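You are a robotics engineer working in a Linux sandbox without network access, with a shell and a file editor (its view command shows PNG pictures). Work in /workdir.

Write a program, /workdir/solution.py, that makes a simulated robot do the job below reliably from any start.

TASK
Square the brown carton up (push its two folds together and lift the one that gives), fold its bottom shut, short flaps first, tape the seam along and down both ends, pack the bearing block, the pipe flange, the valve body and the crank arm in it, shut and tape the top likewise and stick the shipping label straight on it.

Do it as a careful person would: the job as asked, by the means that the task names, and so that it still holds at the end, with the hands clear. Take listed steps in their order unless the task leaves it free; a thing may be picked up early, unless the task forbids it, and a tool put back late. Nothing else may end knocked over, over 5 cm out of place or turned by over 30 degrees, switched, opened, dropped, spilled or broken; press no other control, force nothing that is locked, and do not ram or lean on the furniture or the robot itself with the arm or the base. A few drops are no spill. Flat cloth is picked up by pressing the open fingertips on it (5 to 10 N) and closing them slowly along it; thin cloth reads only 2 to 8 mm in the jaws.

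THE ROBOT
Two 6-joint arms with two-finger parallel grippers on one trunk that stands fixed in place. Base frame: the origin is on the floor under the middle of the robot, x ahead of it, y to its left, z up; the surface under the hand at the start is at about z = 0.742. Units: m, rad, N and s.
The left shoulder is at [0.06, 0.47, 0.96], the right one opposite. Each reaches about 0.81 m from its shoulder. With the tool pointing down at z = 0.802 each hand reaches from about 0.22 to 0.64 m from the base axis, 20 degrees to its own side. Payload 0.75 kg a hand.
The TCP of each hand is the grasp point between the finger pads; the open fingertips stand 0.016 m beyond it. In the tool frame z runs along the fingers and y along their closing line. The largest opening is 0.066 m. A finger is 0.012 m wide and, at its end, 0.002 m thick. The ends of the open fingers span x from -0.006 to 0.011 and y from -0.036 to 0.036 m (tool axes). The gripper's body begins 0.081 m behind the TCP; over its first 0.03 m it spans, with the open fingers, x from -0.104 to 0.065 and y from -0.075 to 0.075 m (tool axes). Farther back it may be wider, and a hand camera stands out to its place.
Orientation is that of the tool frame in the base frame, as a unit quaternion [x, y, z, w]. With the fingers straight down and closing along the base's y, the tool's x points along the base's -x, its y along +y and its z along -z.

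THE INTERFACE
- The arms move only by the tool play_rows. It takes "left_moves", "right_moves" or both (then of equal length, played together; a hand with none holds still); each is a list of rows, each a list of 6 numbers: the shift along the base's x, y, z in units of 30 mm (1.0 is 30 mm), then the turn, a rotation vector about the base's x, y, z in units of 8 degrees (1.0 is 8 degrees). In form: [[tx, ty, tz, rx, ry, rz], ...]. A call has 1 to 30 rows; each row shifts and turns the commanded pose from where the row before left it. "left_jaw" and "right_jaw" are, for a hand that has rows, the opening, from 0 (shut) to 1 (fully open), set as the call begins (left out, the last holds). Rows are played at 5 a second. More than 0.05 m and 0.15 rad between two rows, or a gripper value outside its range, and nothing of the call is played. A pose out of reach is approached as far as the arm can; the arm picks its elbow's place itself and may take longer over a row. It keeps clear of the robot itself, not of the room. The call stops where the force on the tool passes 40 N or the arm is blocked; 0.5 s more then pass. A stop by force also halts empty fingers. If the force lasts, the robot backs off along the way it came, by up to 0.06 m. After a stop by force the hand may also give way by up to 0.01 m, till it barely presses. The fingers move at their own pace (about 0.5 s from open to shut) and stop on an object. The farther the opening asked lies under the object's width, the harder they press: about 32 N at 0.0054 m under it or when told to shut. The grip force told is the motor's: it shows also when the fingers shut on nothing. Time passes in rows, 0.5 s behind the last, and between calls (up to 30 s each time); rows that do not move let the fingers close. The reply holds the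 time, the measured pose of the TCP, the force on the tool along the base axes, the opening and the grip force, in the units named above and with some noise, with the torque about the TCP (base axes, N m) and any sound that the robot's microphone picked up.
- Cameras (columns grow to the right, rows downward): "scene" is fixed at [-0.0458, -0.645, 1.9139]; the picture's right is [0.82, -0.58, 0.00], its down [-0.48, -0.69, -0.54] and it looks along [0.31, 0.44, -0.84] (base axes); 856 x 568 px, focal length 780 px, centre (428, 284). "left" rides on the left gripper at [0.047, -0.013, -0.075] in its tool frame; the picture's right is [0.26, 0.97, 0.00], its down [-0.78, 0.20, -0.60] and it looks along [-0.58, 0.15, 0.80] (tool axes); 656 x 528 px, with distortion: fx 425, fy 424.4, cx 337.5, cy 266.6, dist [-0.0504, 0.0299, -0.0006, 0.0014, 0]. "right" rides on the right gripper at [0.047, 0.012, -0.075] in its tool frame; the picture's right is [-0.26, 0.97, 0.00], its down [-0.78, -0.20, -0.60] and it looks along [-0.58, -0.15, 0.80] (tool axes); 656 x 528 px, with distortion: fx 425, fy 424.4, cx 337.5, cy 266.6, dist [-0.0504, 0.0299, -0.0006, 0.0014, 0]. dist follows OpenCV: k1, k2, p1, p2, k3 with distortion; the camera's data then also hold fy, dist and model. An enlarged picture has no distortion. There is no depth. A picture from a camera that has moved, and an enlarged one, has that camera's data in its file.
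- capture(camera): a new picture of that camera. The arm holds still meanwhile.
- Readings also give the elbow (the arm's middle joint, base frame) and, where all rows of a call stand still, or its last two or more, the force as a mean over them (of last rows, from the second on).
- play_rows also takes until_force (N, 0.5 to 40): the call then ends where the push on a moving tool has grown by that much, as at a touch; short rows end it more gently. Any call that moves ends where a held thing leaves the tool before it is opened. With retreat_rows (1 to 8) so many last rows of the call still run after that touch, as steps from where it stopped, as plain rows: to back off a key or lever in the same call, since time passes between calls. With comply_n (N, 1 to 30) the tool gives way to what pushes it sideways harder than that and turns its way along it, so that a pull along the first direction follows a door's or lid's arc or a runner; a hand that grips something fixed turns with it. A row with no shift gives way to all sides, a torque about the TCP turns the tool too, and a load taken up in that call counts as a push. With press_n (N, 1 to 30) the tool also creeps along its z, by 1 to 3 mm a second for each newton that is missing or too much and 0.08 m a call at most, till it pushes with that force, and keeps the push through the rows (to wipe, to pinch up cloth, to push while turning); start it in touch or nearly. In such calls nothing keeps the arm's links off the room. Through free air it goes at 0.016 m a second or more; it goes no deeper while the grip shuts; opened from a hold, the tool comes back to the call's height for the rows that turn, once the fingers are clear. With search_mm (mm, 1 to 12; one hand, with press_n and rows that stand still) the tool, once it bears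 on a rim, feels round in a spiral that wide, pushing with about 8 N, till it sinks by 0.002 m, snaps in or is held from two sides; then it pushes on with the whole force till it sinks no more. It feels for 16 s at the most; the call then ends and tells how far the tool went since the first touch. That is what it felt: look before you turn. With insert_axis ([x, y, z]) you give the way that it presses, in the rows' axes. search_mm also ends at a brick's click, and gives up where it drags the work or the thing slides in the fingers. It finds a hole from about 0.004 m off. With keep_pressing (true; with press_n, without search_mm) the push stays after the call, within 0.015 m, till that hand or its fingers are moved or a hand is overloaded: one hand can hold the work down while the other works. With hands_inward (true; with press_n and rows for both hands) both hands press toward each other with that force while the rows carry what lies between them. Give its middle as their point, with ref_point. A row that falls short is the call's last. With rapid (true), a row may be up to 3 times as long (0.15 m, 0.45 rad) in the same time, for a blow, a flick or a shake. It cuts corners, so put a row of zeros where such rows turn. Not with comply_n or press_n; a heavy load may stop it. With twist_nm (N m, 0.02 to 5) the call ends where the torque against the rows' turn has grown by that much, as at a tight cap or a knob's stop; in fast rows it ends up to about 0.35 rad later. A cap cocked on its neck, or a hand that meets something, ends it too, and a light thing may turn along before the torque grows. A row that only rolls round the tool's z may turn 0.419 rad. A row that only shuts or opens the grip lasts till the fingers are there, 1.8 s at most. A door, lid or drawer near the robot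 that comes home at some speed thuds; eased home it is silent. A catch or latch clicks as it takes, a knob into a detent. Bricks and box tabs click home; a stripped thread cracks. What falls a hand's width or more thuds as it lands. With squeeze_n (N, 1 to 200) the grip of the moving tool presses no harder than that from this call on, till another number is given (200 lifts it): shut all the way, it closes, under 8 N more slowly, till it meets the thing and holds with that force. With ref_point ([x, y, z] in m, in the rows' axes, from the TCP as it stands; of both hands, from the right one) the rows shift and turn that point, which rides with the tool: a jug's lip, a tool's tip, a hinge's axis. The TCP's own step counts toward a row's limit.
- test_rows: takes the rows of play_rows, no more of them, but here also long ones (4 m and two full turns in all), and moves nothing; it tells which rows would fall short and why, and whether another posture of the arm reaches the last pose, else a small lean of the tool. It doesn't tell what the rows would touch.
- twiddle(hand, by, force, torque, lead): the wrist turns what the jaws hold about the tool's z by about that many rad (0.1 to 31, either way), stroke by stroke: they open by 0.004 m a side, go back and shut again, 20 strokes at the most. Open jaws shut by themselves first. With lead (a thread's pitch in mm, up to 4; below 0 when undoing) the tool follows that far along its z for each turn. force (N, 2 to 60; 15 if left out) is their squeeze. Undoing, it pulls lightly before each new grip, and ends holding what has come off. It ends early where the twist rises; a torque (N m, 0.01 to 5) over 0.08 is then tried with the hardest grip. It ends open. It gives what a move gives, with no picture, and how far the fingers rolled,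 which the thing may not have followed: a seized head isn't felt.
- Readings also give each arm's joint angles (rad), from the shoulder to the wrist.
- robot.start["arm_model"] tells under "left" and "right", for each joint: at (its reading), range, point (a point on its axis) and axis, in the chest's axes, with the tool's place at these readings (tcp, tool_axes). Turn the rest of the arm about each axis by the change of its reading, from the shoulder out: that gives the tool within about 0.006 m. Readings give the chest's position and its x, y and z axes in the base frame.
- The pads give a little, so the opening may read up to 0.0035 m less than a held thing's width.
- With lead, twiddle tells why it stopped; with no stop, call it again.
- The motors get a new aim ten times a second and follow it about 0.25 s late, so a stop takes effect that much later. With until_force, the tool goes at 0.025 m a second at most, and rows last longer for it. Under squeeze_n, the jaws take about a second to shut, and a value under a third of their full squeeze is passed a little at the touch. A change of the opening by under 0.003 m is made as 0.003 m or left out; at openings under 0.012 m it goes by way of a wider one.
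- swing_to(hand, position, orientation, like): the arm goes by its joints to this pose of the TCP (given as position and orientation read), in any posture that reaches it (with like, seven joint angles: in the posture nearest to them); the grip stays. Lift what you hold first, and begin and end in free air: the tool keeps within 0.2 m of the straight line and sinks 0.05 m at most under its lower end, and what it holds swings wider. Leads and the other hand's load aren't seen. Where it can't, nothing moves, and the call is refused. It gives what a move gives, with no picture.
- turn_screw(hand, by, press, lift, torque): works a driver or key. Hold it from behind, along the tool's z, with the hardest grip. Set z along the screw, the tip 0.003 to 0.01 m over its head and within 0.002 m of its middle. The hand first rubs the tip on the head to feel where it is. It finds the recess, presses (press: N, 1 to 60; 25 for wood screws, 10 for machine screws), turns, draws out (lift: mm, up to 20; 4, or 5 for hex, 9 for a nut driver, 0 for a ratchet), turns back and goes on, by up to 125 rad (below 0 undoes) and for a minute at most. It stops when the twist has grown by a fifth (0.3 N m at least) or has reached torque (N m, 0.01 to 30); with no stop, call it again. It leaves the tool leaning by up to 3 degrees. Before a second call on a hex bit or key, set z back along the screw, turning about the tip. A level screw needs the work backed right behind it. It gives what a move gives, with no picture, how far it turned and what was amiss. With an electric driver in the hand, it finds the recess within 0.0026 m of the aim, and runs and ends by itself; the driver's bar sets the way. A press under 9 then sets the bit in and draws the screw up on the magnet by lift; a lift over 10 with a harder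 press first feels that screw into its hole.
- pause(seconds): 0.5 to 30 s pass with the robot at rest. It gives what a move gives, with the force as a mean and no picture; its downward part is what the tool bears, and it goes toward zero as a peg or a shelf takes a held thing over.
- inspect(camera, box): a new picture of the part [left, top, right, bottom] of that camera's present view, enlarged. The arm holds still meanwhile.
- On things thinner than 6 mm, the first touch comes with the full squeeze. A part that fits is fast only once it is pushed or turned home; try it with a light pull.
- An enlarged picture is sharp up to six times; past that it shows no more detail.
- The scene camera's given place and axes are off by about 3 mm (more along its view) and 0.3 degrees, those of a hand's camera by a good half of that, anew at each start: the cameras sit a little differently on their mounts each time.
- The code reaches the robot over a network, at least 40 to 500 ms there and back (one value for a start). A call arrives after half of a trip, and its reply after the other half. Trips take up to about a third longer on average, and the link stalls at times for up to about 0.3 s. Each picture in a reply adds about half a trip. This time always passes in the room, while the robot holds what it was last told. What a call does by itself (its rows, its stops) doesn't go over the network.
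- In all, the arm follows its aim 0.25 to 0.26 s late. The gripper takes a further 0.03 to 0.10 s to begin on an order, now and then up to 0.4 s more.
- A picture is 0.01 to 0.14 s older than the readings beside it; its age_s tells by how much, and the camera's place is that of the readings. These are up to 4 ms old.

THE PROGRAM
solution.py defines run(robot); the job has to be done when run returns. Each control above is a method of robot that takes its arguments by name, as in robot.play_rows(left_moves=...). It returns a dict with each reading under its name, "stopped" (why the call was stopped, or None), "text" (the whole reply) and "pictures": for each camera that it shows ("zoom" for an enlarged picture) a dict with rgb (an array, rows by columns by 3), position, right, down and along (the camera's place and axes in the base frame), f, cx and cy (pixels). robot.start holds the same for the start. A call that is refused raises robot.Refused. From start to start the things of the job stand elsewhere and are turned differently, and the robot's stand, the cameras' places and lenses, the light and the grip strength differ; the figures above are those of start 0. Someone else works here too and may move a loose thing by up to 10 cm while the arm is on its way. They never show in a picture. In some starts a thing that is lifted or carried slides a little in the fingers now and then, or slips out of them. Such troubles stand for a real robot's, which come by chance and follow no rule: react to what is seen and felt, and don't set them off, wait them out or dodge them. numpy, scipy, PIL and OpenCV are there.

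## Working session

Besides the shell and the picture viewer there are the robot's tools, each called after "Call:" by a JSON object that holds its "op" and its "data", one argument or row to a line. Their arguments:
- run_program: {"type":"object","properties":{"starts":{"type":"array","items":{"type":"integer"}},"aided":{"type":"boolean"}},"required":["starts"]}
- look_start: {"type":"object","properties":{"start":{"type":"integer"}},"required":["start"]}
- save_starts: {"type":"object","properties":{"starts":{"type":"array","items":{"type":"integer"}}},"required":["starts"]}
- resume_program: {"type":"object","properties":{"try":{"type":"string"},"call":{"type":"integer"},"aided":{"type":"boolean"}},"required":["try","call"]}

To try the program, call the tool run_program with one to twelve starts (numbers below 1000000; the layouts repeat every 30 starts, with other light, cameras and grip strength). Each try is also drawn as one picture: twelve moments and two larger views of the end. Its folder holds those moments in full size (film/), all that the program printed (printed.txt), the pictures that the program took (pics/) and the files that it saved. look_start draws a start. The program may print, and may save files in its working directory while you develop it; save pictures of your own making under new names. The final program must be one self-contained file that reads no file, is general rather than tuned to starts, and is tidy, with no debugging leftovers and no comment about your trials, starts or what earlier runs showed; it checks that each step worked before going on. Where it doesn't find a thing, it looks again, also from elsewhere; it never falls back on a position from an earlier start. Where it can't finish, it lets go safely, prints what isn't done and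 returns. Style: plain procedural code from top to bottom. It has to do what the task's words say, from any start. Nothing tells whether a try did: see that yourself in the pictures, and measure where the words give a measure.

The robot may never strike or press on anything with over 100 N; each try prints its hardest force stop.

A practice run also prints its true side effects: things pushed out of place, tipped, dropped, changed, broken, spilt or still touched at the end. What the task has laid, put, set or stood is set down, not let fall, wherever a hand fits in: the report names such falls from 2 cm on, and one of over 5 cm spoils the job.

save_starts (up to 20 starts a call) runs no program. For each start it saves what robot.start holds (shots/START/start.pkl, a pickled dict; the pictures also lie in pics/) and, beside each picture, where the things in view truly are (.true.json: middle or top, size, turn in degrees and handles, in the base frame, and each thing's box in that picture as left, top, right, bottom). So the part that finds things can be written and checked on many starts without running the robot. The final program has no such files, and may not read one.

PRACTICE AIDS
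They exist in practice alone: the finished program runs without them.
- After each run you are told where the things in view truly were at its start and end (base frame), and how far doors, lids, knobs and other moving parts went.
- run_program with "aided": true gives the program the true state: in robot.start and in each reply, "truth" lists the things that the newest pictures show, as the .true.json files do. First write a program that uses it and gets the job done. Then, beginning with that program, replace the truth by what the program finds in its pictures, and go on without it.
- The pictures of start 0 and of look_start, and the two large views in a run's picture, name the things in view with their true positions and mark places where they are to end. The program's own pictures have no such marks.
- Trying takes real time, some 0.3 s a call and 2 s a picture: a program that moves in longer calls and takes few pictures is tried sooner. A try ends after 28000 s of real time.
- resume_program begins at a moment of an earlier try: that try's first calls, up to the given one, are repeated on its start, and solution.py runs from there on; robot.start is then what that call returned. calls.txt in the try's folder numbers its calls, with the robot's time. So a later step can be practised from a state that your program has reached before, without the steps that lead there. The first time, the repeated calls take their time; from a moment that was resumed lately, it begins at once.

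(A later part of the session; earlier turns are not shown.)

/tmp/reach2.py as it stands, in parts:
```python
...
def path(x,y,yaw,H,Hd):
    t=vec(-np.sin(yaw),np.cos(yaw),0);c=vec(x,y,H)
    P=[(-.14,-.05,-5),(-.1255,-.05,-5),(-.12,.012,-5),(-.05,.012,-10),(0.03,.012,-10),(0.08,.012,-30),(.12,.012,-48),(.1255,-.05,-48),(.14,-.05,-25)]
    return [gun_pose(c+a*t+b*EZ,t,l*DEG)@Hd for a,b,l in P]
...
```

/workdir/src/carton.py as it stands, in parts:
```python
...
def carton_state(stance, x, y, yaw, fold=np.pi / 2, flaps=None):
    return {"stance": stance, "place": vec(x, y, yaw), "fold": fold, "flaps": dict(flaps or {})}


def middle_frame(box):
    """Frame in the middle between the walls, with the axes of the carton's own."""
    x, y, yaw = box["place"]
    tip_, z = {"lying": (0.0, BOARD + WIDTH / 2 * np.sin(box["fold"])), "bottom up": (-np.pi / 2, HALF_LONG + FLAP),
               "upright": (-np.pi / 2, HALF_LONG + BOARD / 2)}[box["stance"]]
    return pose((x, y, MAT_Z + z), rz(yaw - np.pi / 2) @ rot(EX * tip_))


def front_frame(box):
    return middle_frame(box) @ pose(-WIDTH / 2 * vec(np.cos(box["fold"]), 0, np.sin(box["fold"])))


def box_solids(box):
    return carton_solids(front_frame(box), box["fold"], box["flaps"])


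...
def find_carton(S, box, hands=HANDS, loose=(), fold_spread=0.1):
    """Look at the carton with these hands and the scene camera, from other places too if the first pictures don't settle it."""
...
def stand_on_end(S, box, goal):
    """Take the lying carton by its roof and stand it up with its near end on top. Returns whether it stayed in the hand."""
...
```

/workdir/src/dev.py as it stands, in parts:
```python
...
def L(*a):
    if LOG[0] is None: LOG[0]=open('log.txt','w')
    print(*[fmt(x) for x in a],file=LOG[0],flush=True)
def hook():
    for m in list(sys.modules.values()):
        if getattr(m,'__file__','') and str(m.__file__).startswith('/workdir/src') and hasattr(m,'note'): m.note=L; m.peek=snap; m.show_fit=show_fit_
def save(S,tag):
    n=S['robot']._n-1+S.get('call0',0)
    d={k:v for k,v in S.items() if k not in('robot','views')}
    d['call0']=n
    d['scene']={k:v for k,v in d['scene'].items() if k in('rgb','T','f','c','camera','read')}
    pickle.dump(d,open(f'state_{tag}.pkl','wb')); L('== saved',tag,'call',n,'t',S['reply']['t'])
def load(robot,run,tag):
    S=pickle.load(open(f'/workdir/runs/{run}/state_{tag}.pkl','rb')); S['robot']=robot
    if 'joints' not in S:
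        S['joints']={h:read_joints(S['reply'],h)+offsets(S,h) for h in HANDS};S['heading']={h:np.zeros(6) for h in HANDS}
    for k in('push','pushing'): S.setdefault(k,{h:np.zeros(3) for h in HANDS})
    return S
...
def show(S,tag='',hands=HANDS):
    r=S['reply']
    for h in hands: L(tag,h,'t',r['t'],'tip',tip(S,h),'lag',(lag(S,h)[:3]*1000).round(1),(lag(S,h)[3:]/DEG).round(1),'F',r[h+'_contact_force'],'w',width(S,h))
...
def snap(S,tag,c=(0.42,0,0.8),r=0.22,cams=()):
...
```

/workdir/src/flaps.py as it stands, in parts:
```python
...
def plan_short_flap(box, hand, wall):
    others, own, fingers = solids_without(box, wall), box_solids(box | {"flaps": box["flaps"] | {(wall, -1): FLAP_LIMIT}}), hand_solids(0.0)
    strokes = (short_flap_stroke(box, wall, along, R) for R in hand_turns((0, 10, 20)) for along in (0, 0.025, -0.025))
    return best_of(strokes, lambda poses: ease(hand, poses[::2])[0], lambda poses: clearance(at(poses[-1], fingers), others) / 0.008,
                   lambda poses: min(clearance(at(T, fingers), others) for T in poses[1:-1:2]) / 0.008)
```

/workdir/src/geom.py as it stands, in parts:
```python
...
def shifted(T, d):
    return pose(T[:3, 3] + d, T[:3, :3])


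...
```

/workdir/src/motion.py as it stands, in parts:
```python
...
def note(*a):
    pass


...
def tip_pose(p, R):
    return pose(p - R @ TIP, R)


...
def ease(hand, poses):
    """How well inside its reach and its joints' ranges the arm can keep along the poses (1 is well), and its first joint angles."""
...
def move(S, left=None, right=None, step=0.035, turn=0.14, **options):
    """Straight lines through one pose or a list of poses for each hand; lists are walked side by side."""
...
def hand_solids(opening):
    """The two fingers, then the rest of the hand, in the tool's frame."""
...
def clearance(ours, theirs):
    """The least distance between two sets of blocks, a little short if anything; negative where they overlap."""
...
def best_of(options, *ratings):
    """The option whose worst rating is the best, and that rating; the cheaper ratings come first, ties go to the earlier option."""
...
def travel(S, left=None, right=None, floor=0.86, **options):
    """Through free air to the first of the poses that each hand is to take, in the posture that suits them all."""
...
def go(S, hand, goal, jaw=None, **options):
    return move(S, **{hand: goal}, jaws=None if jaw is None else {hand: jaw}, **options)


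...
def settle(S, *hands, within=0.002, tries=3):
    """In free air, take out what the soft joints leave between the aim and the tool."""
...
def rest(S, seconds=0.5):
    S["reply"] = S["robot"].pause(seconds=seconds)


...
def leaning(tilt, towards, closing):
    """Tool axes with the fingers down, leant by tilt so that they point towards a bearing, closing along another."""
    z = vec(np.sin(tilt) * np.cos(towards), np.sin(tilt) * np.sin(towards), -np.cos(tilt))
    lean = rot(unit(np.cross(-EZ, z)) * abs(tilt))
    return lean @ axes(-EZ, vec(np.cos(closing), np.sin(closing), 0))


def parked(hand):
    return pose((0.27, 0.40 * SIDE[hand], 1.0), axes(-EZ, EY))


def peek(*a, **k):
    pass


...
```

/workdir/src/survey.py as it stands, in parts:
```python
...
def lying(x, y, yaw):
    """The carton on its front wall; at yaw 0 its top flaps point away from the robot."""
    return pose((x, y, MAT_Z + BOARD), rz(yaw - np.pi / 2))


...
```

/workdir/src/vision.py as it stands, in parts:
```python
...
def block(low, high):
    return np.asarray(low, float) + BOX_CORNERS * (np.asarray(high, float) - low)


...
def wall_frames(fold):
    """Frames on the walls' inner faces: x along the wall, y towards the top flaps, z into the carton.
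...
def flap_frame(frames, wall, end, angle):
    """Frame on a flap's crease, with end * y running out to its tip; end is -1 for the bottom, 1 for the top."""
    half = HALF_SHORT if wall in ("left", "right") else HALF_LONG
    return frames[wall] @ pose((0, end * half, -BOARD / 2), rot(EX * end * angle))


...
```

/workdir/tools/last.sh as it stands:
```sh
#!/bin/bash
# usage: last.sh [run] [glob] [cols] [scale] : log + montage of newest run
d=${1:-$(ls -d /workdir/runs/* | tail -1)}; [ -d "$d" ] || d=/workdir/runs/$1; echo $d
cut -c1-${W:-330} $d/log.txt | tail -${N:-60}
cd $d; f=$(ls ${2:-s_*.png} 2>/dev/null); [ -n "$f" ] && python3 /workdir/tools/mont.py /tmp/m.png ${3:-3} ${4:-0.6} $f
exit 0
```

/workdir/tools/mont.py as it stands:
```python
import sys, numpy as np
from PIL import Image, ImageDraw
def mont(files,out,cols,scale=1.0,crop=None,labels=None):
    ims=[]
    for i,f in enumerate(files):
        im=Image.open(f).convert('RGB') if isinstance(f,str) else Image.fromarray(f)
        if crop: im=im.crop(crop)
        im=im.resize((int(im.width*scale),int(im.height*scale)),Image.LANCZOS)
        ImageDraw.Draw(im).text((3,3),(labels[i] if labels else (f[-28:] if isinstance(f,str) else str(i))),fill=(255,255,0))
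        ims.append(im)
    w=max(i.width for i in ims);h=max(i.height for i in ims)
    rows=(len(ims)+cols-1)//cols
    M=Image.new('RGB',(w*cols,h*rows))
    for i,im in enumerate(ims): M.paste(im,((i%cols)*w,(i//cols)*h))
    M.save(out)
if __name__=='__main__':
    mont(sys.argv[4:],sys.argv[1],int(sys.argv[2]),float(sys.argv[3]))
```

```bash
cd /workdir; cat > solution.py <<'EOF'
import sys; sys.path[:0]=['/workdir/src','/workdir/tools']
from flaps import *
from dev import *
import time
hook()
def run(robot):
    S=load(robot,'027_start8','free')
    p=at(lying(*S['flat']),(0.08,0,0))
    box=find_carton(S,carton_state('lying',p[0],p[1],S['flat'][2],88*DEG))
    goal=carton_state('bottom up',0.40,-0.07,90*DEG)
    import carton; carton.peek=lambda *a:None
    stand_on_end(S,box,goal)
    box=find_carton(S,goal)
    travel(S,left=parked('left'))
    save(S,'up')
    poses,s=plan_short_flap(box,'right','left');L(s)
    travel(S,right=poses,floor=1.03,jaws={'right':0.0})
    go(S,'right',poses[1],step=0.015);settle(S,'right')
    for k in (4,6,8):
        go(S,'right',poses[k-1:k+1] if k>4 else poses[2:5],step=0.008);snap(S,'f%d'%k,c=(0.4,-0.07,0.88),r=0.15)
        if k==8:
            go(S,'right',poses[k::-1][:7],step=0.008);snap(S,'back',c=(0.4,-0.07,0.88),r=0.15)
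            go(S,'right',poses[2:9],step=0.008)
    go(S,'right',poses[9:],step=0.008);snap(S,'end',c=(0.4,-0.07,0.88),r=0.15);show(S,'',['right'])
    rest(S,10)
    go(S,'right',poses[::-1][:7],step=0.008);snap(S,'back',c=(0.4,-0.07,0.88),r=0.15)
    rest(S,20);snap(S,'back',c=(0.4,-0.07,0.88),r=0.15)
EOF
```

```text
(no output)
```

Call:
{"op": "resume_program", "data": {
  "try": "027_start8",
  "call": 85,
  "aided": true
}}

```text
start 8: the program ran to its end; ended at 236 s after 49 calls; force stops 0; side effects: none; picture: runs/035_start8/film.png
truly, at the start (base frame, m): brown carton middle [0.447, 0.015, 0.744], turned -75.0 degrees; bearing block middle [0.4, 0.297, 0.754], turned 110.0 degrees; brown carton inside top [0.404, 0.003, 0.82], turned -75.0 degrees; pipe flange middle [0.323, -0.298, 0.757], turned 79.0 degrees; valve body middle [0.474, 0.313, 0.757], turned -98.0 degrees; crank arm middle [0.445, -0.506, 0.752], turned -4.0 degrees; shipping label middle [0.586, 0.265, 0.815], turned -107.0 degrees; brown carton back bottom flap middle [0.4, -0.153, 0.753], turned to 0.0 degrees (shut 90.0, open 0.0); brown carton front bottom flap middle [0.361, -0.008, 0.744], turned to 0.0 degrees (shut 90.0, open 0.0); brown carton left wall middle [0.438, 0.049, 0.75], turned to 2.0 degrees (shut 90.0, open 0.0); brown carton left bottom flap middle [0.356, 0.027, 0.75], turned to 0.0 degrees (shut 90.0, open 0.0); brown carton back wall middle [0.485, -0.13, 0.753], turned to 178.0 degrees (shut 90.0, open 0.0); brown carton left top flap middle [0.52, 0.07, 0.75], turned to 0.0 degrees (shut 90.0, open 0.0); label feeder middle [0.611, 0.258, 0.777], turned -107.0 degrees; brown carton front top flap middle [0.533, 0.037, 0.744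], turned to 0.0 degrees (shut 90.0, open 0.0); brown carton back top flap middle [0.571, -0.107, 0.753], turned to 0.0 degrees (shut 90.0, open 0.0)
truly, at the end (base frame, m): brown carton middle [0.468, 0.006, 0.868], turned 179.0 degrees; bearing block middle [0.4, 0.297, 0.754], turned 110.0 degrees; brown carton inside top [0.467, -0.071, 0.913], turned 179.0 degrees; pipe flange middle [0.323, -0.298, 0.757], turned 79.0 degrees; valve body middle [0.474, 0.313, 0.757], turned -98.0 degrees; crank arm middle [0.445, -0.506, 0.752], turned -4.0 degrees; shipping label middle [0.586, 0.265, 0.815], turned -107.0 degrees; brown carton right bottom flap middle [0.348, -0.068, 0.953], turned to 0.4 degrees (shut 90.0, open 0.0); brown carton right wall middle [0.347, -0.069, 0.868], turned to 83.6 degrees (shut 90.0, open 0.0); brown carton front bottom flap middle [0.468, 0.005, 0.957], turned to 1.2 degrees (shut 90.0, open 0.0); brown carton back bottom flap middle [0.45, -0.146, 0.957], turned to 0.2 degrees (shut 90.0, open 0.0); brown carton right top flap middle [0.347, -0.068, 0.784], turned to 0.0 degrees (shut 90.0, open 0.0); brown carton back wall middle [0.45, -0.146, 0.868], turned to 96.4 degrees (shut 90.0, open 0.0); brown carton left bottom flap middle [0.571, -0.072, 0.953], turned to -0.0 degrees (shut 90.0, open 0.0); brown carton front top flap middle [0.468, 0.006, 0.78], turned to 0.4 degrees (shut 90.0, open 0.0); brown carton back top flap middle [0.45, -0.146, 0.78], turned to 0.2 degrees (shut 90.0, open 0.0)
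truly, parts that move: brown carton back bottom flap turns from 90 (shut) to 0 (open) degrees: 0 at the start, 0 to 0.2 on the way, 0.2 at the end; brown carton front bottom flap turns from 90 (shut) to 0 (open) degrees: 0 at the start, 0 to 1.3 on the way, 1.2 at the end; brown carton left wall turns from 90 (shut) to 0 (open) degrees: 2 at the start, 2 to 86 on the way, 85.6 at the end; brown carton left bottom flap turns from 90 (shut) to 0 (open) degrees: 0 at the start, 0 to 0 on the way, -0 at the end; brown carton back wall turns from 90 (shut) to 0 (open) degrees: 178 at the start, 94 to 178 on the way, 96.4 at the end; brown carton left top flap turns from 90 (shut) to 0 (open) degrees: 0 at the start, 0 to 0 on the way, -0 at the end; brown carton front top flap turns from 90 (shut) to 0 (open) degrees: 0 at the start, 0 to 0.7 on the way, 0.4 at the end; brown carton back top flap turns from 90 (shut) to 0 (open) degrees: 0 at the start, -0.2 to 0.2 on the way, 0.2 at the end
```

```bash
cd /workdir; tools/last.sh "" "s_*.png" 4 0.5
```

```text
/workdir/runs/035_start8
carton fit [0.476, -0.0642] 14.298 85.9771 [] 0.9194
stand right 0.9916
width 0.0024
width 0.0024
down [-0.0012, -0.0015, -0.0021, -0.0068, 0.0072, 0.0018] [0.0012, 0.0015, 0.0041]
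carton fit [0.4002, -0.0679] 90.1059 85.5494 [] 0.8182
== saved up call 115 t 181.7
0.9974
f4 carton [0.445, 0.009, 0.868] 179.0 90 fbf=1.2 kw=96 rbf=1.7 rw=84
f6 carton [0.467, 0.006, 0.868] 179.0 90 fbf=1.2 kw=96.4 rbf=2.2 rw=83.6
f8 carton [0.468, 0.006, 0.868] 179.0 90 fbf=1.2 kw=96.4 rbf=1.5 rw=83.6
back carton [0.469, 0.005, 0.868] 179.0 90 fbf=1.2 kw=96.4 rbf=1.5 rw=83.6
end carton [0.469, 0.006, 0.868] 179.0 90 fbf=1.2 kw=96.4 rw=83.6
 right t 200.7 tip [0.3194, -0.0439, 0.9027] lag [-4.5, -0.8, -4.8] [-1.0, 0.4, -0.3] F [5.1, 6.8, 10.5] w 0.0
back carton [0.468, 0.006, 0.868] 179.0 90 fbf=1.2 kw=96.4 rw=83.6
back carton [0.468, 0.006, 0.868] 179.0 90 fbf=1.2 kw=96.4 rw=83.6
```

View /tmp/m.png

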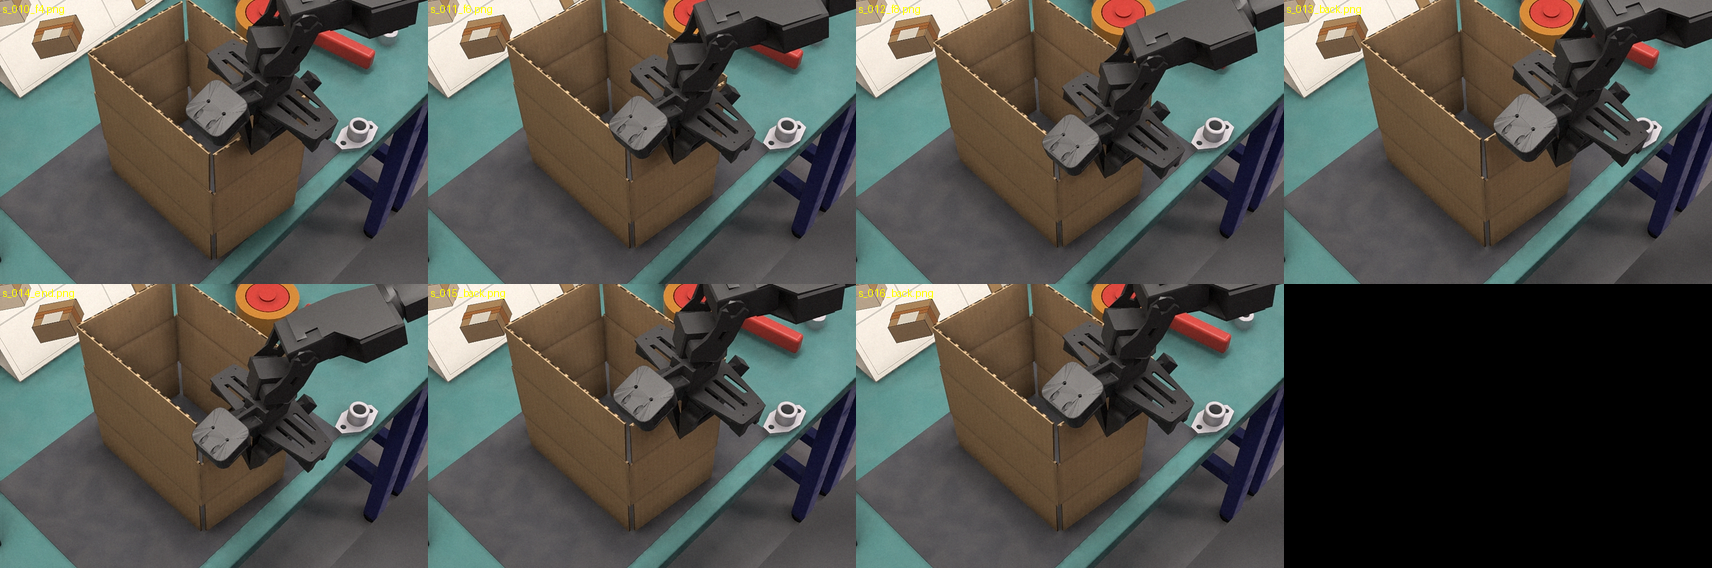

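```bash
cd /workdir
cat > solution.py <<'EOF'
import sys; sys.path[:0]=['/workdir/src','/workdir/tools']
from flaps import *
from dev import *
import time
hook()
def run(robot):
    S=load(robot,'029_start8','up');box=S['box'];C=dict(c=(0.4,-0.05,0.88),r=0.15)
    a,s=plan_short_flap(box,'left','left');L(s,a[-1][:3,:3])
    b,s=plan_short_flap(box,'right','right');L(s,b[-1][:3,:3],clearance(at(a[-1],hand_solids(0)),at(b[-1],hand_solids(0))))
    travel(S,a,b,floor=1.03,jaws={'right':0.0,'left':0.0})
    move(S,a[1],b[1],step=0.015);settle(S,*HANDS)
    def to(i,j,tag):
        k=list(range(i,j+1)) if j>=i else list(range(i,j-1,-1))
        move(S,[a[n] for n in k],[b[n] for n in k],step=0.008);snap(S,tag,**C);show(S,tag)
    to(2,4,'f4');to(4,2,'back');to(2,7,'f7');to(7,2,'back');to(2,10,'f10');rest(S,10);to(10,2,'back')
    rest(S,20);snap(S,'back',**C)
EOF
```

```text
(no output)
```

Call:
{"op": "resume_program", "data": {
  "try": "029_start8",
  "call": 121,
  "aided": true
}}

```text
start 8: the program ran to its end; ended at 243 s after 20 calls; force stops 0; side effects: none; picture: runs/036_start8/film.png
truly, at the start (base frame, m): brown carton middle [0.447, 0.015, 0.744], turned -75.0 degrees; bearing block middle [0.4, 0.297, 0.754], turned 110.0 degrees; brown carton inside top [0.404, 0.003, 0.82], turned -75.0 degrees; pipe flange middle [0.323, -0.298, 0.757], turned 79.0 degrees; valve body middle [0.474, 0.313, 0.757], turned -98.0 degrees; crank arm middle [0.445, -0.506, 0.752], turned -4.0 degrees; shipping label middle [0.586, 0.265, 0.815], turned -107.0 degrees; brown carton back bottom flap middle [0.4, -0.153, 0.753], turned to 0.0 degrees (shut 90.0, open 0.0); brown carton front bottom flap middle [0.361, -0.008, 0.744],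 turned to 0.0 degrees (shut 90.0, open 0.0); brown carton left wall middle [0.438, 0.049, 0.75], turned to 2.0 degrees (shut 90.0, open 0.0); brown carton left bottom flap middle [0.356, 0.027, 0.75], turned to 0.0 degrees (shut 90.0, open 0.0); brown carton back wall middle [0.485, -0.13, 0.753], turned to 178.0 degrees (shut 90.0, open 0.0); brown carton left top flap middle [0.52, 0.07, 0.75], turned to 0.0 degrees (shut 90.0, open 0.0); label feeder middle [0.611, 0.258, 0.777], turned -107.0 degrees; brown carton front top flap middle [0.533, 0.037, 0.744], turned to 0.0 degrees (shut 90.0, open 0.0); brown carton back top flap middle [0.571, -0.107, 0.753], turned to 0.0 degrees (shut 90.0, open 0.0)
truly, at the end (base frame, m): brown carton middle [0.387, 0.049, 0.868], turned 157.0 degrees; bearing block middle [0.4, 0.297, 0.754], turned 110.0 degrees; pipe flange middle [0.323, -0.298, 0.757], turned 79.0 degrees; valve body middle [0.474, 0.313, 0.757], turned -98.0 degrees; crank arm middle [0.445, -0.506, 0.752], turned -4.0 degrees; shipping label middle [0.586, 0.265, 0.815], turned -107.0 degrees; brown carton left bottom flap middle [0.445, -0.06, 0.951], turned to 21.9 degrees (shut 90.0, open 0.0); brown carton right bottom flap middle [0.285, 0.009, 0.93], turned to 67.4 degrees (shut 90.0, open 0.0); brown carton back bottom flap middle [0.324, -0.091, 0.957], turned to 0.1 degrees (shut 90.0, open 0.0); brown carton right wall middle [0.253, 0.023, 0.868], turned to 88.9 degrees (shut 90.0, open 0.0); brown carton left wall middle [0.458, -0.066, 0.868], turned to 88.9 degrees (shut 90.0, open 0.0); brown carton front bottom flap middle [0.387, 0.048, 0.957], turned to 0.6 degrees (shut 90.0, open 0.0); brown carton back wall middle [0.323, -0.091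, 0.868], turned to 91.1 degrees (shut 90.0, open 0.0); brown carton right top flap middle [0.253, 0.023, 0.784], turned to 0.0 degrees (shut 90.0, open 0.0); brown carton left top flap middle [0.458, -0.066, 0.784], turned to -0.0 degrees (shut 90.0, open 0.0); brown carton back top flap middle [0.323, -0.092, 0.78], turned to -0.8 degrees (shut 90.0, open 0.0)
truly, parts that move: brown carton back bottom flap turns from 90 (shut) to 0 (open) degrees: 0 at the start, 0 to 0.1 on the way, 0.1 at the end; brown carton front bottom flap turns from 90 (shut) to 0 (open) degrees: 0 at the start, 0 to 1.3 on the way, 0.6 at the end; brown carton left wall turns from 90 (shut) to 0 (open) degrees: 2 at the start, 2 to 92.9 on the way, 88.9 at the end; brown carton left bottom flap turns from 90 (shut) to 0 (open) degrees: 0 at the start, 0 to 40.8 on the way, 21.9 at the end; brown carton back wall turns from 90 (shut) to 0 (open) degrees: 178 at the start, 87.1 to 178 on the way, 91.1 at the end; brown carton left top flap turns from 90 (shut) to 0 (open) degrees: 0 at the start, 0 to 0 on the way, -0 at the end; brown carton front top flap turns from 90 (shut) to 0 (open) degrees: 0 at the start, 0 to 0 on the way, 0 at the end; brown carton back top flap turns from 90 (shut) to 0 (open) degrees: 0 at the start, -0.8 to 0 on the way, -0.8 at the end
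```

```bash
cd /workdir; tools/last.sh "" "s_*.png" 4 0.5
```

```text
/workdir/runs/036_start8
0.3999 [[0.6567, 0.6936, -0.2962], [0.678, -0.7149, -0.171], [-0.3304, -0.0885, -0.9397]]
0.4134 [[-0.6567, -0.6936, 0.2962], [-0.678, 0.7149, 0.171], [-0.3304, -0.0885, -0.9397]] -0.0153
f4 carton [0.409, 0.03, 0.868] 153.0 90 fbf=1.2 kw=91.5 lbf=20.4 lw=88.5 rbf=31.3 rw=88.5
f4 left t 192.6 tip [0.2856, -0.0206, 0.9662] lag [7.8, 2.5, 2.5] [-0.2, -0.2, 0.5] F [-11.2, 15.1, -3.5] w 0.0
f4 right t 192.6 tip [0.4777, -0.0674, 0.9733] lag [-11.6, 11.8, -4.5] [-0.3, 1.1, 1.0] F [14.3, 9.0, 4.6] w 0.0
back carton [0.405, 0.036, 0.868] 151.0 90 fbf=1.2 kw=87.1 lbf=6.9 lw=92.9 rbf=12.9 rw=92.9
back left t 194.8 tip [0.267, 0.0012, 0.975] lag [-2.0, 0.0, 2.8] [-0.3, 0.0, -0.4] F [7.8, -14.0, 2.7] w 0.0
back right t 194.8 tip [0.4923, -0.0756, 0.9769] lag [1.8, 0.7, 0.9] [-0.3, -0.3, 0.1] F [-13.4, -11.6, -4.4] w 0.0
f7 carton [0.398, 0.037, 0.868] 154.0 90 fbf=1.2 kw=87.8 lbf=40 lw=92.2 rbf=77.1 rw=92.2
f7 left t 198.4 tip [0.2968, -0.0268, 0.9293] lag [5.0, 2.8, -4.8] [1.0, 0.2, 0.3] F [6.9, -17.0, 4.6] w 0.0
f7 right t 198.4 tip [0.4697, -0.0591, 0.9396] lag [-11.6, 9.4, -15.0] [-1.3, 2.0, 1.2] F [5.3, 1.4, 11.4] w 0.0
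back carton [0.397, 0.039, 0.868] 156.0 90 kw=88.8 lbf=17.9 lw=91.2 rbf=38.1 rw=91.2
back left t 202.1 tip [0.2669, 0.0023, 0.9755] lag [-2.0, -1.1, 2.3] [-0.1, -0.1, -0.1] F [8.5, -14.2, 3.0] w 0.0
back right t 202.1 tip [0.4928, -0.0766, 0.9779] lag [1.4, 1.8, -0.1] [-0.5, -0.1, -0.1] F [-12.8, -10.7, -4.1] w 0.0
f10 carton [0.388, 0.049, 0.868] 155.0 90 kw=88.5 lbf=40.8 lw=91.5 rbf=113.1 rw=91.5
f10 left t 206.9 tip [0.2896, -0.0159, 0.9011] lag [-0.3, 0.4, -3.2] [0.8, 0.3, -0.7] F [9.4, -14.0, 3.6] w 0.0
f10 right t 206.9 tip [0.4729, -0.0567, 0.9186] lag [-2.4, -1.2, -20.6] [-2.1, 1.9, 0.0] F [5.2, 6.4, 16.7] w 0.0
back carton [0.387, 0.049, 0.868] 157.0 90 kw=91.1 lbf=21.9 lw=88.9 rbf=67.4 rw=88.9
back left t 222.3 tip [0.267, 0.0023, 0.976] lag [-2.0, -1.0, 1.8] [-0.3, 0.0, -0.2] F [9.1, -13.5, 3.1] w 0.0
back right t 222.3 tip [0.4937, -0.0764, 0.9781] lag [0.6, 1.5, -0.3] [-0.3, -0.1, 0.1] F [-13.7, -11.3, -4.4] w 0.0
back carton [0.387, 0.049, 0.868] 157.0 90 kw=91.1 lbf=21.9 lw=88.9 rbf=67.4 rw=88.9
```

View /tmp/m.png

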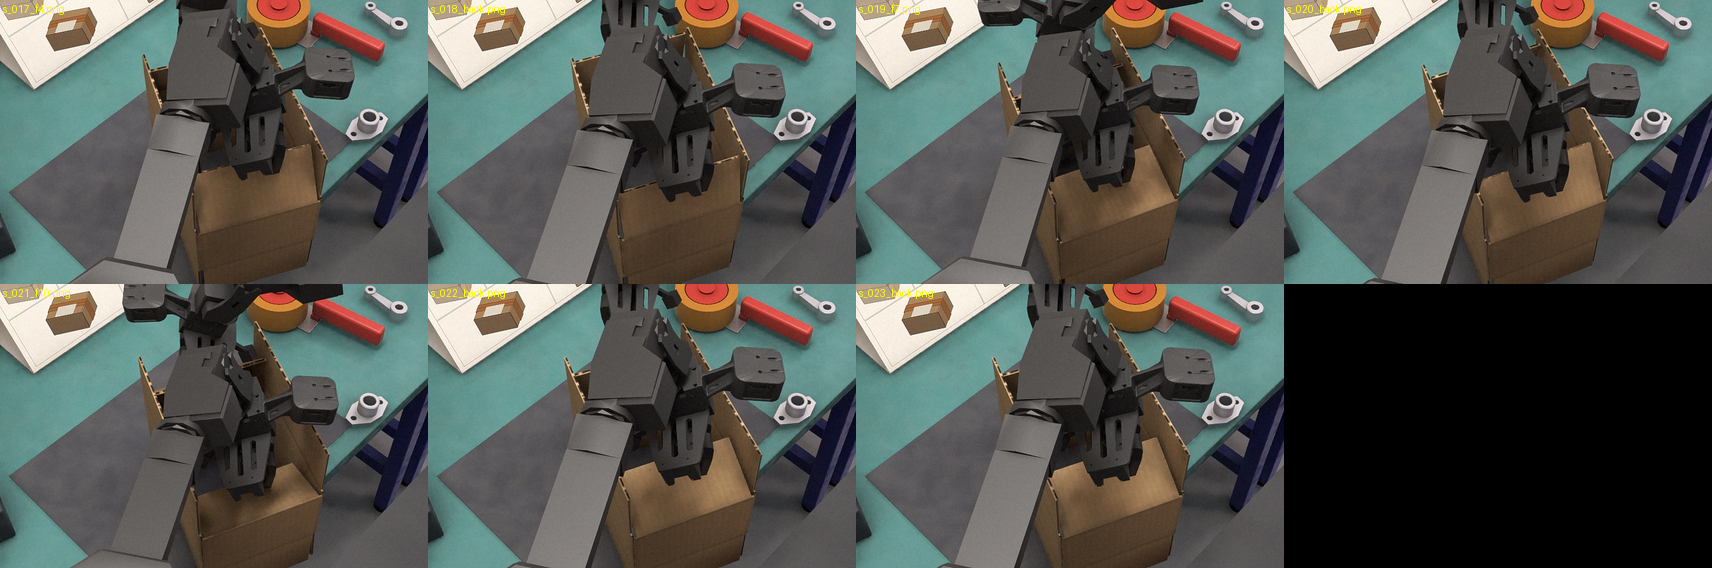

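```bash
cd /workdir
cat > src/flaps.py <<'EOF'
from carton import *

# ---------------------------------------------------------------- folding the upper flaps of the standing carton

FLAP_LIMIT = 135 * DEG


def crease(box, wall, angle):
    """Frame on an upper flap: x along its crease, -y out to its tip, -z out of its outer face."""
    return front_frame(box) @ flap_frame(wall_frames(box["fold"]), wall, -1, angle)


def on_flap(box, wall, angle, out, off=0.0, along=0.0):
    return at(crease(box, wall, angle), (along, -out, -BOARD / 2 - off))


def solids_without(box, *walls):
    keep = [3 * k + n for k, wall in enumerate(WALLS) for n in range(3) if n != 1 or wall not in walls]
    return box_solids(box)[keep]


def bearing_of(v):
    return np.arctan2(v[1], v[0])


def flap_arc(box, wall, R, marks, along=0.0):
    """The fingertips' poses on a flap, through marks of angle (degrees) and distance from the crease."""
    marks = vec(*marks)
    angles = np.linspace(marks[0, 0], marks[-1, 0], int(np.ceil(abs(marks[-1, 0] - marks[0, 0]) / 15)) + 1)
    order = np.argsort(marks[:, 0])
    return [tip_pose(on_flap(box, wall, a * DEG, np.interp(a, *marks[order].T), 0.003, along), R) for a in angles]


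def short_flap_turn(box, hand, wall):
    """How the hand leans for its short flap, to stay clear of the long ones and of the other hand."""
    inward, fingers = crease(box, wall, 0.0)[:3, 2], hand_solids(0.0)
    beyond = at(middle_frame(box), block((0, -0.4, -0.3), (-0.3 if wall == "right" else 0.3, 0.1, 0.3)))
    others = np.concatenate([solids_without(box, wall), [beyond]])
    turns = [leaning(tilt * DEG, bearing_of(inward) + aside * DEG, bearing_of(inward) + closing * DEG)
             for tilt in (25, 32, 18) for aside in (0, 25, -25) for closing in range(0, 360, 30)]

    def poses(R):
        return flap_arc(box, wall, R, ((0, 0.062), (90, 0.056), (135, 0.030)))[::3]

    R, score = best_of(turns, lambda R: min(clearance(at(T, fingers), others) for T in poses(R)[2:]) / 0.012, lambda R: ease(hand, poses(R))[0] / 0.7)
    note("short flap", hand, score, R[:, 2], R[:, 0])
    return R


def fold_short_flaps(S, box, limit=135, hold=30):
    """One hand props the carton while the other folds its flap; then both bend theirs as far as they go, since they spring back."""
    R = {hand: short_flap_turn(box, hand, hand) for hand in HANDS}
    start = {hand: box["flaps"].get((hand, -1), 0.0) for hand in HANDS}

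    def outside(hand, out, off):
        return tip_pose(on_flap(box, hand, start[hand] * (out > 0), out, off), R[hand])

    def arc(hand, *marks):
        return flap_arc(box, hand, R[hand], marks)

    def press(hand, angle, newton):
        S["push"][hand] = newton * crease(box, hand, angle * DEG)[:3, 2]

    travel(S, [outside("left", 0.10, 0.03)] + arc("left", (0, 0.06), (135, 0.03)), [outside("right", 0.10, 0.035)] + arc("right", (0, 0.06), (135, 0.03)),
           floor=on_flap(box, "front", 0.0, FLAP + 0.03)[2], jaws={"left": 0.0, "right": 0.0})
    move(S, outside("left", 0.062, 0.02), outside("right", -0.012, 0.02), step=0.02)
    settle(S, *HANDS)
    move(S, outside("left", 0.062, 0.004), outside("right", -0.012, 0.003), step=0.006)
    peek(S, "start")
    press("left", 60, 1.5)
    go(S, "left", arc("left", (start["left"] / DEG, 0.062), (60, 0.060), (90, 0.040)), step=0.008)
    peek(S, "left")
    go(S, "right", [outside("right", -0.012, 0.015), outside("right", 0.062, 0.015)], step=0.015)
    press("right", 60, 1.5)
    go(S, "right", arc("right", (start["right"] / DEG, 0.062), (60, 0.060), (90, 0.040)), step=0.008)
    peek(S, "right")
    if limit > 90:
        for hand in HANDS:
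            press(hand, 110, 3.0)
        move(S, *(arc(hand, (90, 0.040), (limit, 0.030)) for hand in HANDS), step=0.005)
        peek(S, "bent")
    rest(S, hold)
    S["push"] = {hand: np.zeros(3) for hand in HANDS}
    move(S, *([shifted(S["aim"][hand], k * -R[hand][:, 2] + k * EZ) for k in (0.025, 0.07)] for hand in HANDS), step=0.015)
    peek(S, "free")
EOF
cat > solution.py <<'EOF'
import sys; sys.path[:0]=['/workdir/src','/workdir/tools']
from flaps import *
from dev import *
import time
hook()
def run(robot):
    S=load(robot,'027_start8','free')
    p=at(lying(*S['flat']),(0.08,0,0))
    box=find_carton(S,carton_state('lying',p[0],p[1],S['flat'][2],88*DEG))
    goal=carton_state('bottom up',0.40,-0.02,10*DEG)
    import carton,flaps; carton.peek=lambda *a:None
    def pk(S,tag): snap(S,tag,c=(0.4,-0.02,0.88),r=0.16);show(S,tag)
    flaps.peek=pk
    stand_on_end(S,box,goal)
    box=find_carton(S,goal)
    save(S,'up')
    fold_short_flaps(S,box)
    save(S,'short')
EOF
```

```text
(no output)
```

Call:
{"op": "resume_program", "data": {
  "try": "027_start8",
  "call": 85,
  "aided": true
}}

```text
start 8: the program crashed; ended at 188 s after 38 calls; force stops 0; side effects: ct box right is still touched; picture: runs/037_start8/film.png
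truly, at the start (base frame, m): brown carton middle [0.447, 0.015, 0.744], turned -75.0 degrees; bearing block middle [0.4, 0.297, 0.754], turned 110.0 degrees; brown carton inside top [0.404, 0.003, 0.82], turned -75.0 degrees; pipe flange middle [0.323, -0.298, 0.757], turned 79.0 degrees; valve body middle [0.474, 0.313, 0.757], turned -98.0 degrees; crank arm middle [0.445, -0.506, 0.752], turned -4.0 degrees; shipping label middle [0.586, 0.265, 0.815], turned -107.0 degrees; brown carton back bottom flap middle [0.4, -0.153, 0.753], turned to 0.0 degrees (shut 90.0, open 0.0); brown carton front bottom flap middle [0.361, -0.008, 0.744], turned to 0.0 degrees (shut 90.0, open 0.0); brown carton left wall middle [0.438, 0.049, 0.75], turned to 2.0 degrees (shut 90.0, open 0.0); brown carton left bottom flap middle [0.356, 0.027, 0.75], turned to 0.0 degrees (shut 90.0, open 0.0); brown carton back wall middle [0.485, -0.13, 0.753], turned to 178.0 degrees (shut 90.0, open 0.0); brown carton left top flap middle [0.52, 0.07, 0.75], turned to 0.0 degrees (shut 90.0, open 0.0); label feeder middle [0.611, 0.258, 0.777], turned -107.0 degrees; brown carton front top flap middle [0.533, 0.037, 0.744], turned to 0.0 degrees (shut 90.0, open 0.0); brown carton back top flap middle [0.571, -0.107, 0.753], turned to 0.0 degrees (shut 90.0, open 0.0)
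truly, at the end (base frame, m): brown carton middle [0.28, -0.036, 0.866], turned -168.0 degrees; bearing block middle [0.4, 0.297, 0.754], turned 110.0 degrees; brown carton inside top [0.286, -0.112, 0.913], turned -168.0 degrees; valve body middle [0.474, 0.313, 0.757], turned -98.0 degrees; crank arm middle [0.445, -0.506, 0.752], turned -4.0 degrees; shipping label middle [0.586, 0.265, 0.815], turned -107.0 degrees; brown carton back bottom flap middle [0.273, -0.189, 0.955], turned to 1.2 degrees (shut 90.0, open 0.0); brown carton left bottom flap middle [0.376, -0.091, 0.973], turned to -0.0 degrees (shut 90.0, open 0.0); brown carton front bottom flap middle [0.262, -0.037, 0.953], turned to 1.2 degrees (shut 90.0, open 0.0); brown carton back wall middle [0.292, -0.19, 0.869], turned to 97.2 degrees (shut 90.0, open 0.0); brown carton left wall middle [0.393, -0.091, 0.89], turned to 82.8 degrees (shut 90.0, open 0.0); brown carton right bottom flap middle [0.161, -0.135, 0.928], turned to 0.0 degrees (shut 90.0, open 0.0); brown carton right wall middle [0.179, -0.135, 0.845], turned to 82.8 degrees (shut 90.0, open 0.0); brown carton left top flap middle [0.411, -0.091, 0.807], turned to 0.6 degrees (shut 90.0, open 0.0); brown carton back top flap middle [0.31, -0.189, 0.782], turned to 0.4 degrees (shut 90.0, open 0.0); brown carton front top flap middle [0.299, -0.037, 0.779], turned to 1.2 degrees (shut 90.0, open 0.0)
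truly, parts that move: brown carton back bottom flap turns from 90 (shut) to 0 (open) degrees: 0 at the start, 0 to 3.6 on the way, 1.2 at the end; brown carton front bottom flap turns from 90 (shut) to 0 (open) degrees: 0 at the start, 0 to 1.3 on the way, 1.2 at the end; brown carton left wall turns from 90 (shut) to 0 (open) degrees: 2 at the start, 2 to 86 on the way, 82.8 at the end; brown carton left bottom flap turns from 90 (shut) to 0 (open) degrees: 0 at the start, 0 to 0 on the way, -0 at the end; brown carton back wall turns from 90 (shut) to 0 (open) degrees: 178 at the start, 94 to 178 on the way, 97.2 at the end; brown carton left top flap turns from 90 (shut) to 0 (open) degrees: 0 at the start, 0 to 0.6 on the way, 0.6 at the end; brown carton front top flap turns from 90 (shut) to 0 (open) degrees: 0 at the start, 0 to 1.2 on the way, 1.2 at the end; brown carton back top flap turns from 90 (shut) to 0 (open) degrees: 0 at the start, 0 to 0.4 on the way, 0.4 at the end
Traceback (most recent call last):
  File "solution.py", line 15, in run
    box=find_carton(S,goal)
  File "/workdir/src/carton.py", line 94, in find_carton
    raise Trouble("the carton can't be made out")
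motion.Trouble: the carton can't be made out
```

```bash
cd /workdir; tools/last.sh "" "s_*.png" 3 0.6
```

```text
/workdir/runs/037_start8
carton fit [0.476, -0.0642] 14.298 85.9771 [] 0.9194
stand right -0.1854
width 0.0024
posture differs right [63.1716, 55.3615, 12.6574, -30.6649, 125.9894, 24.8384] [55.2521, 24.8921, 72.3333, 0.0, 82.7746, 135.2521]
width 0.0024
posture differs right [62.9997, 48.6579, 35.6903, -26.4823, 112.6394, 32.3441] [55.2521, 26.2877, 77.2584, 0.0, 76.4539, 135.2521]
posture differs right [62.9997, 37.3707, 57.1762, -24.3051, 99.8625, 42.9438] [55.2521, 26.2877, 77.2584, 0.0, 76.4539, 135.2521]
posture differs right [62.9997, 37.0842, 57.8065, -24.1905, 99.7479, 43.2876] [55.2521, 26.2877, 77.2584, -0.0, 76.4539, 135.2521]
posture differs right [63.057, 37.428, 56.7751, -24.1905, 100.2635, 43.2876] [55.2521, 26.2877, 77.2584, 0.0, 76.4539, 135.2521]
posture differs right [63.057, 37.428, 56.6605, -24.0759, 99.9771, 43.2876] [55.2521, 26.3849, 77.4923, 0.0, 76.1228, 135.2521]
posture differs right [63.057, 37.829, 56.3741, -24.4769, 100.2635, 43.6314] [55.2521, 26.4841, 77.7231, -0.0, 75.7928, 135.2521]
down [-0.0184, 0.0002, -0.0334, 0.5354, -0.1622, -1.6737] [0.0184, -0.0002, 0.0414]
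posture differs right [63.057, 38.4593, 56.3741, -23.9613, 100.0917, 43.9179] [55.2521, 26.4841, 77.7231, 0.0, 75.7928, 135.2521]
posture differs right [63.4581, 45.7359, 22.6841, -28.8887, 124.2705, 31.3128] [55.2521, 24.8458, 58.2385, 0.0, 96.9157, 135.2521]
posture differs right [53.0875, -24.738, 113.6698, 6.6347, 41.4781, -106.0825] [56.651, -7.2021, 89.6073, -0.9713, 82.6261, 3.7222]
carton fit [0.307, -0.1517] 7.9368 88.108 [] 0.2025
posture differs right [81.1625, -11.6172, 102.8982, -40.7489, 56.4896, -35.666] [72.2456, 2.9151, 77.8468, -10.4218, 88.4123, 43.6183]
carton fit [0.3294, -0.1464] 2.8081 91.7746 [] 0.0882
posture differs right [28.0493, -16.5447, 107.3673, 41.0121, 60.1565, -159.4822] [41.7097, -4.6448, 86.807, 7.7389, 84.9771, -31.0257]
carton fit [0.2837, -0.1462] 14.3715 91.399 [] 0.0803
```

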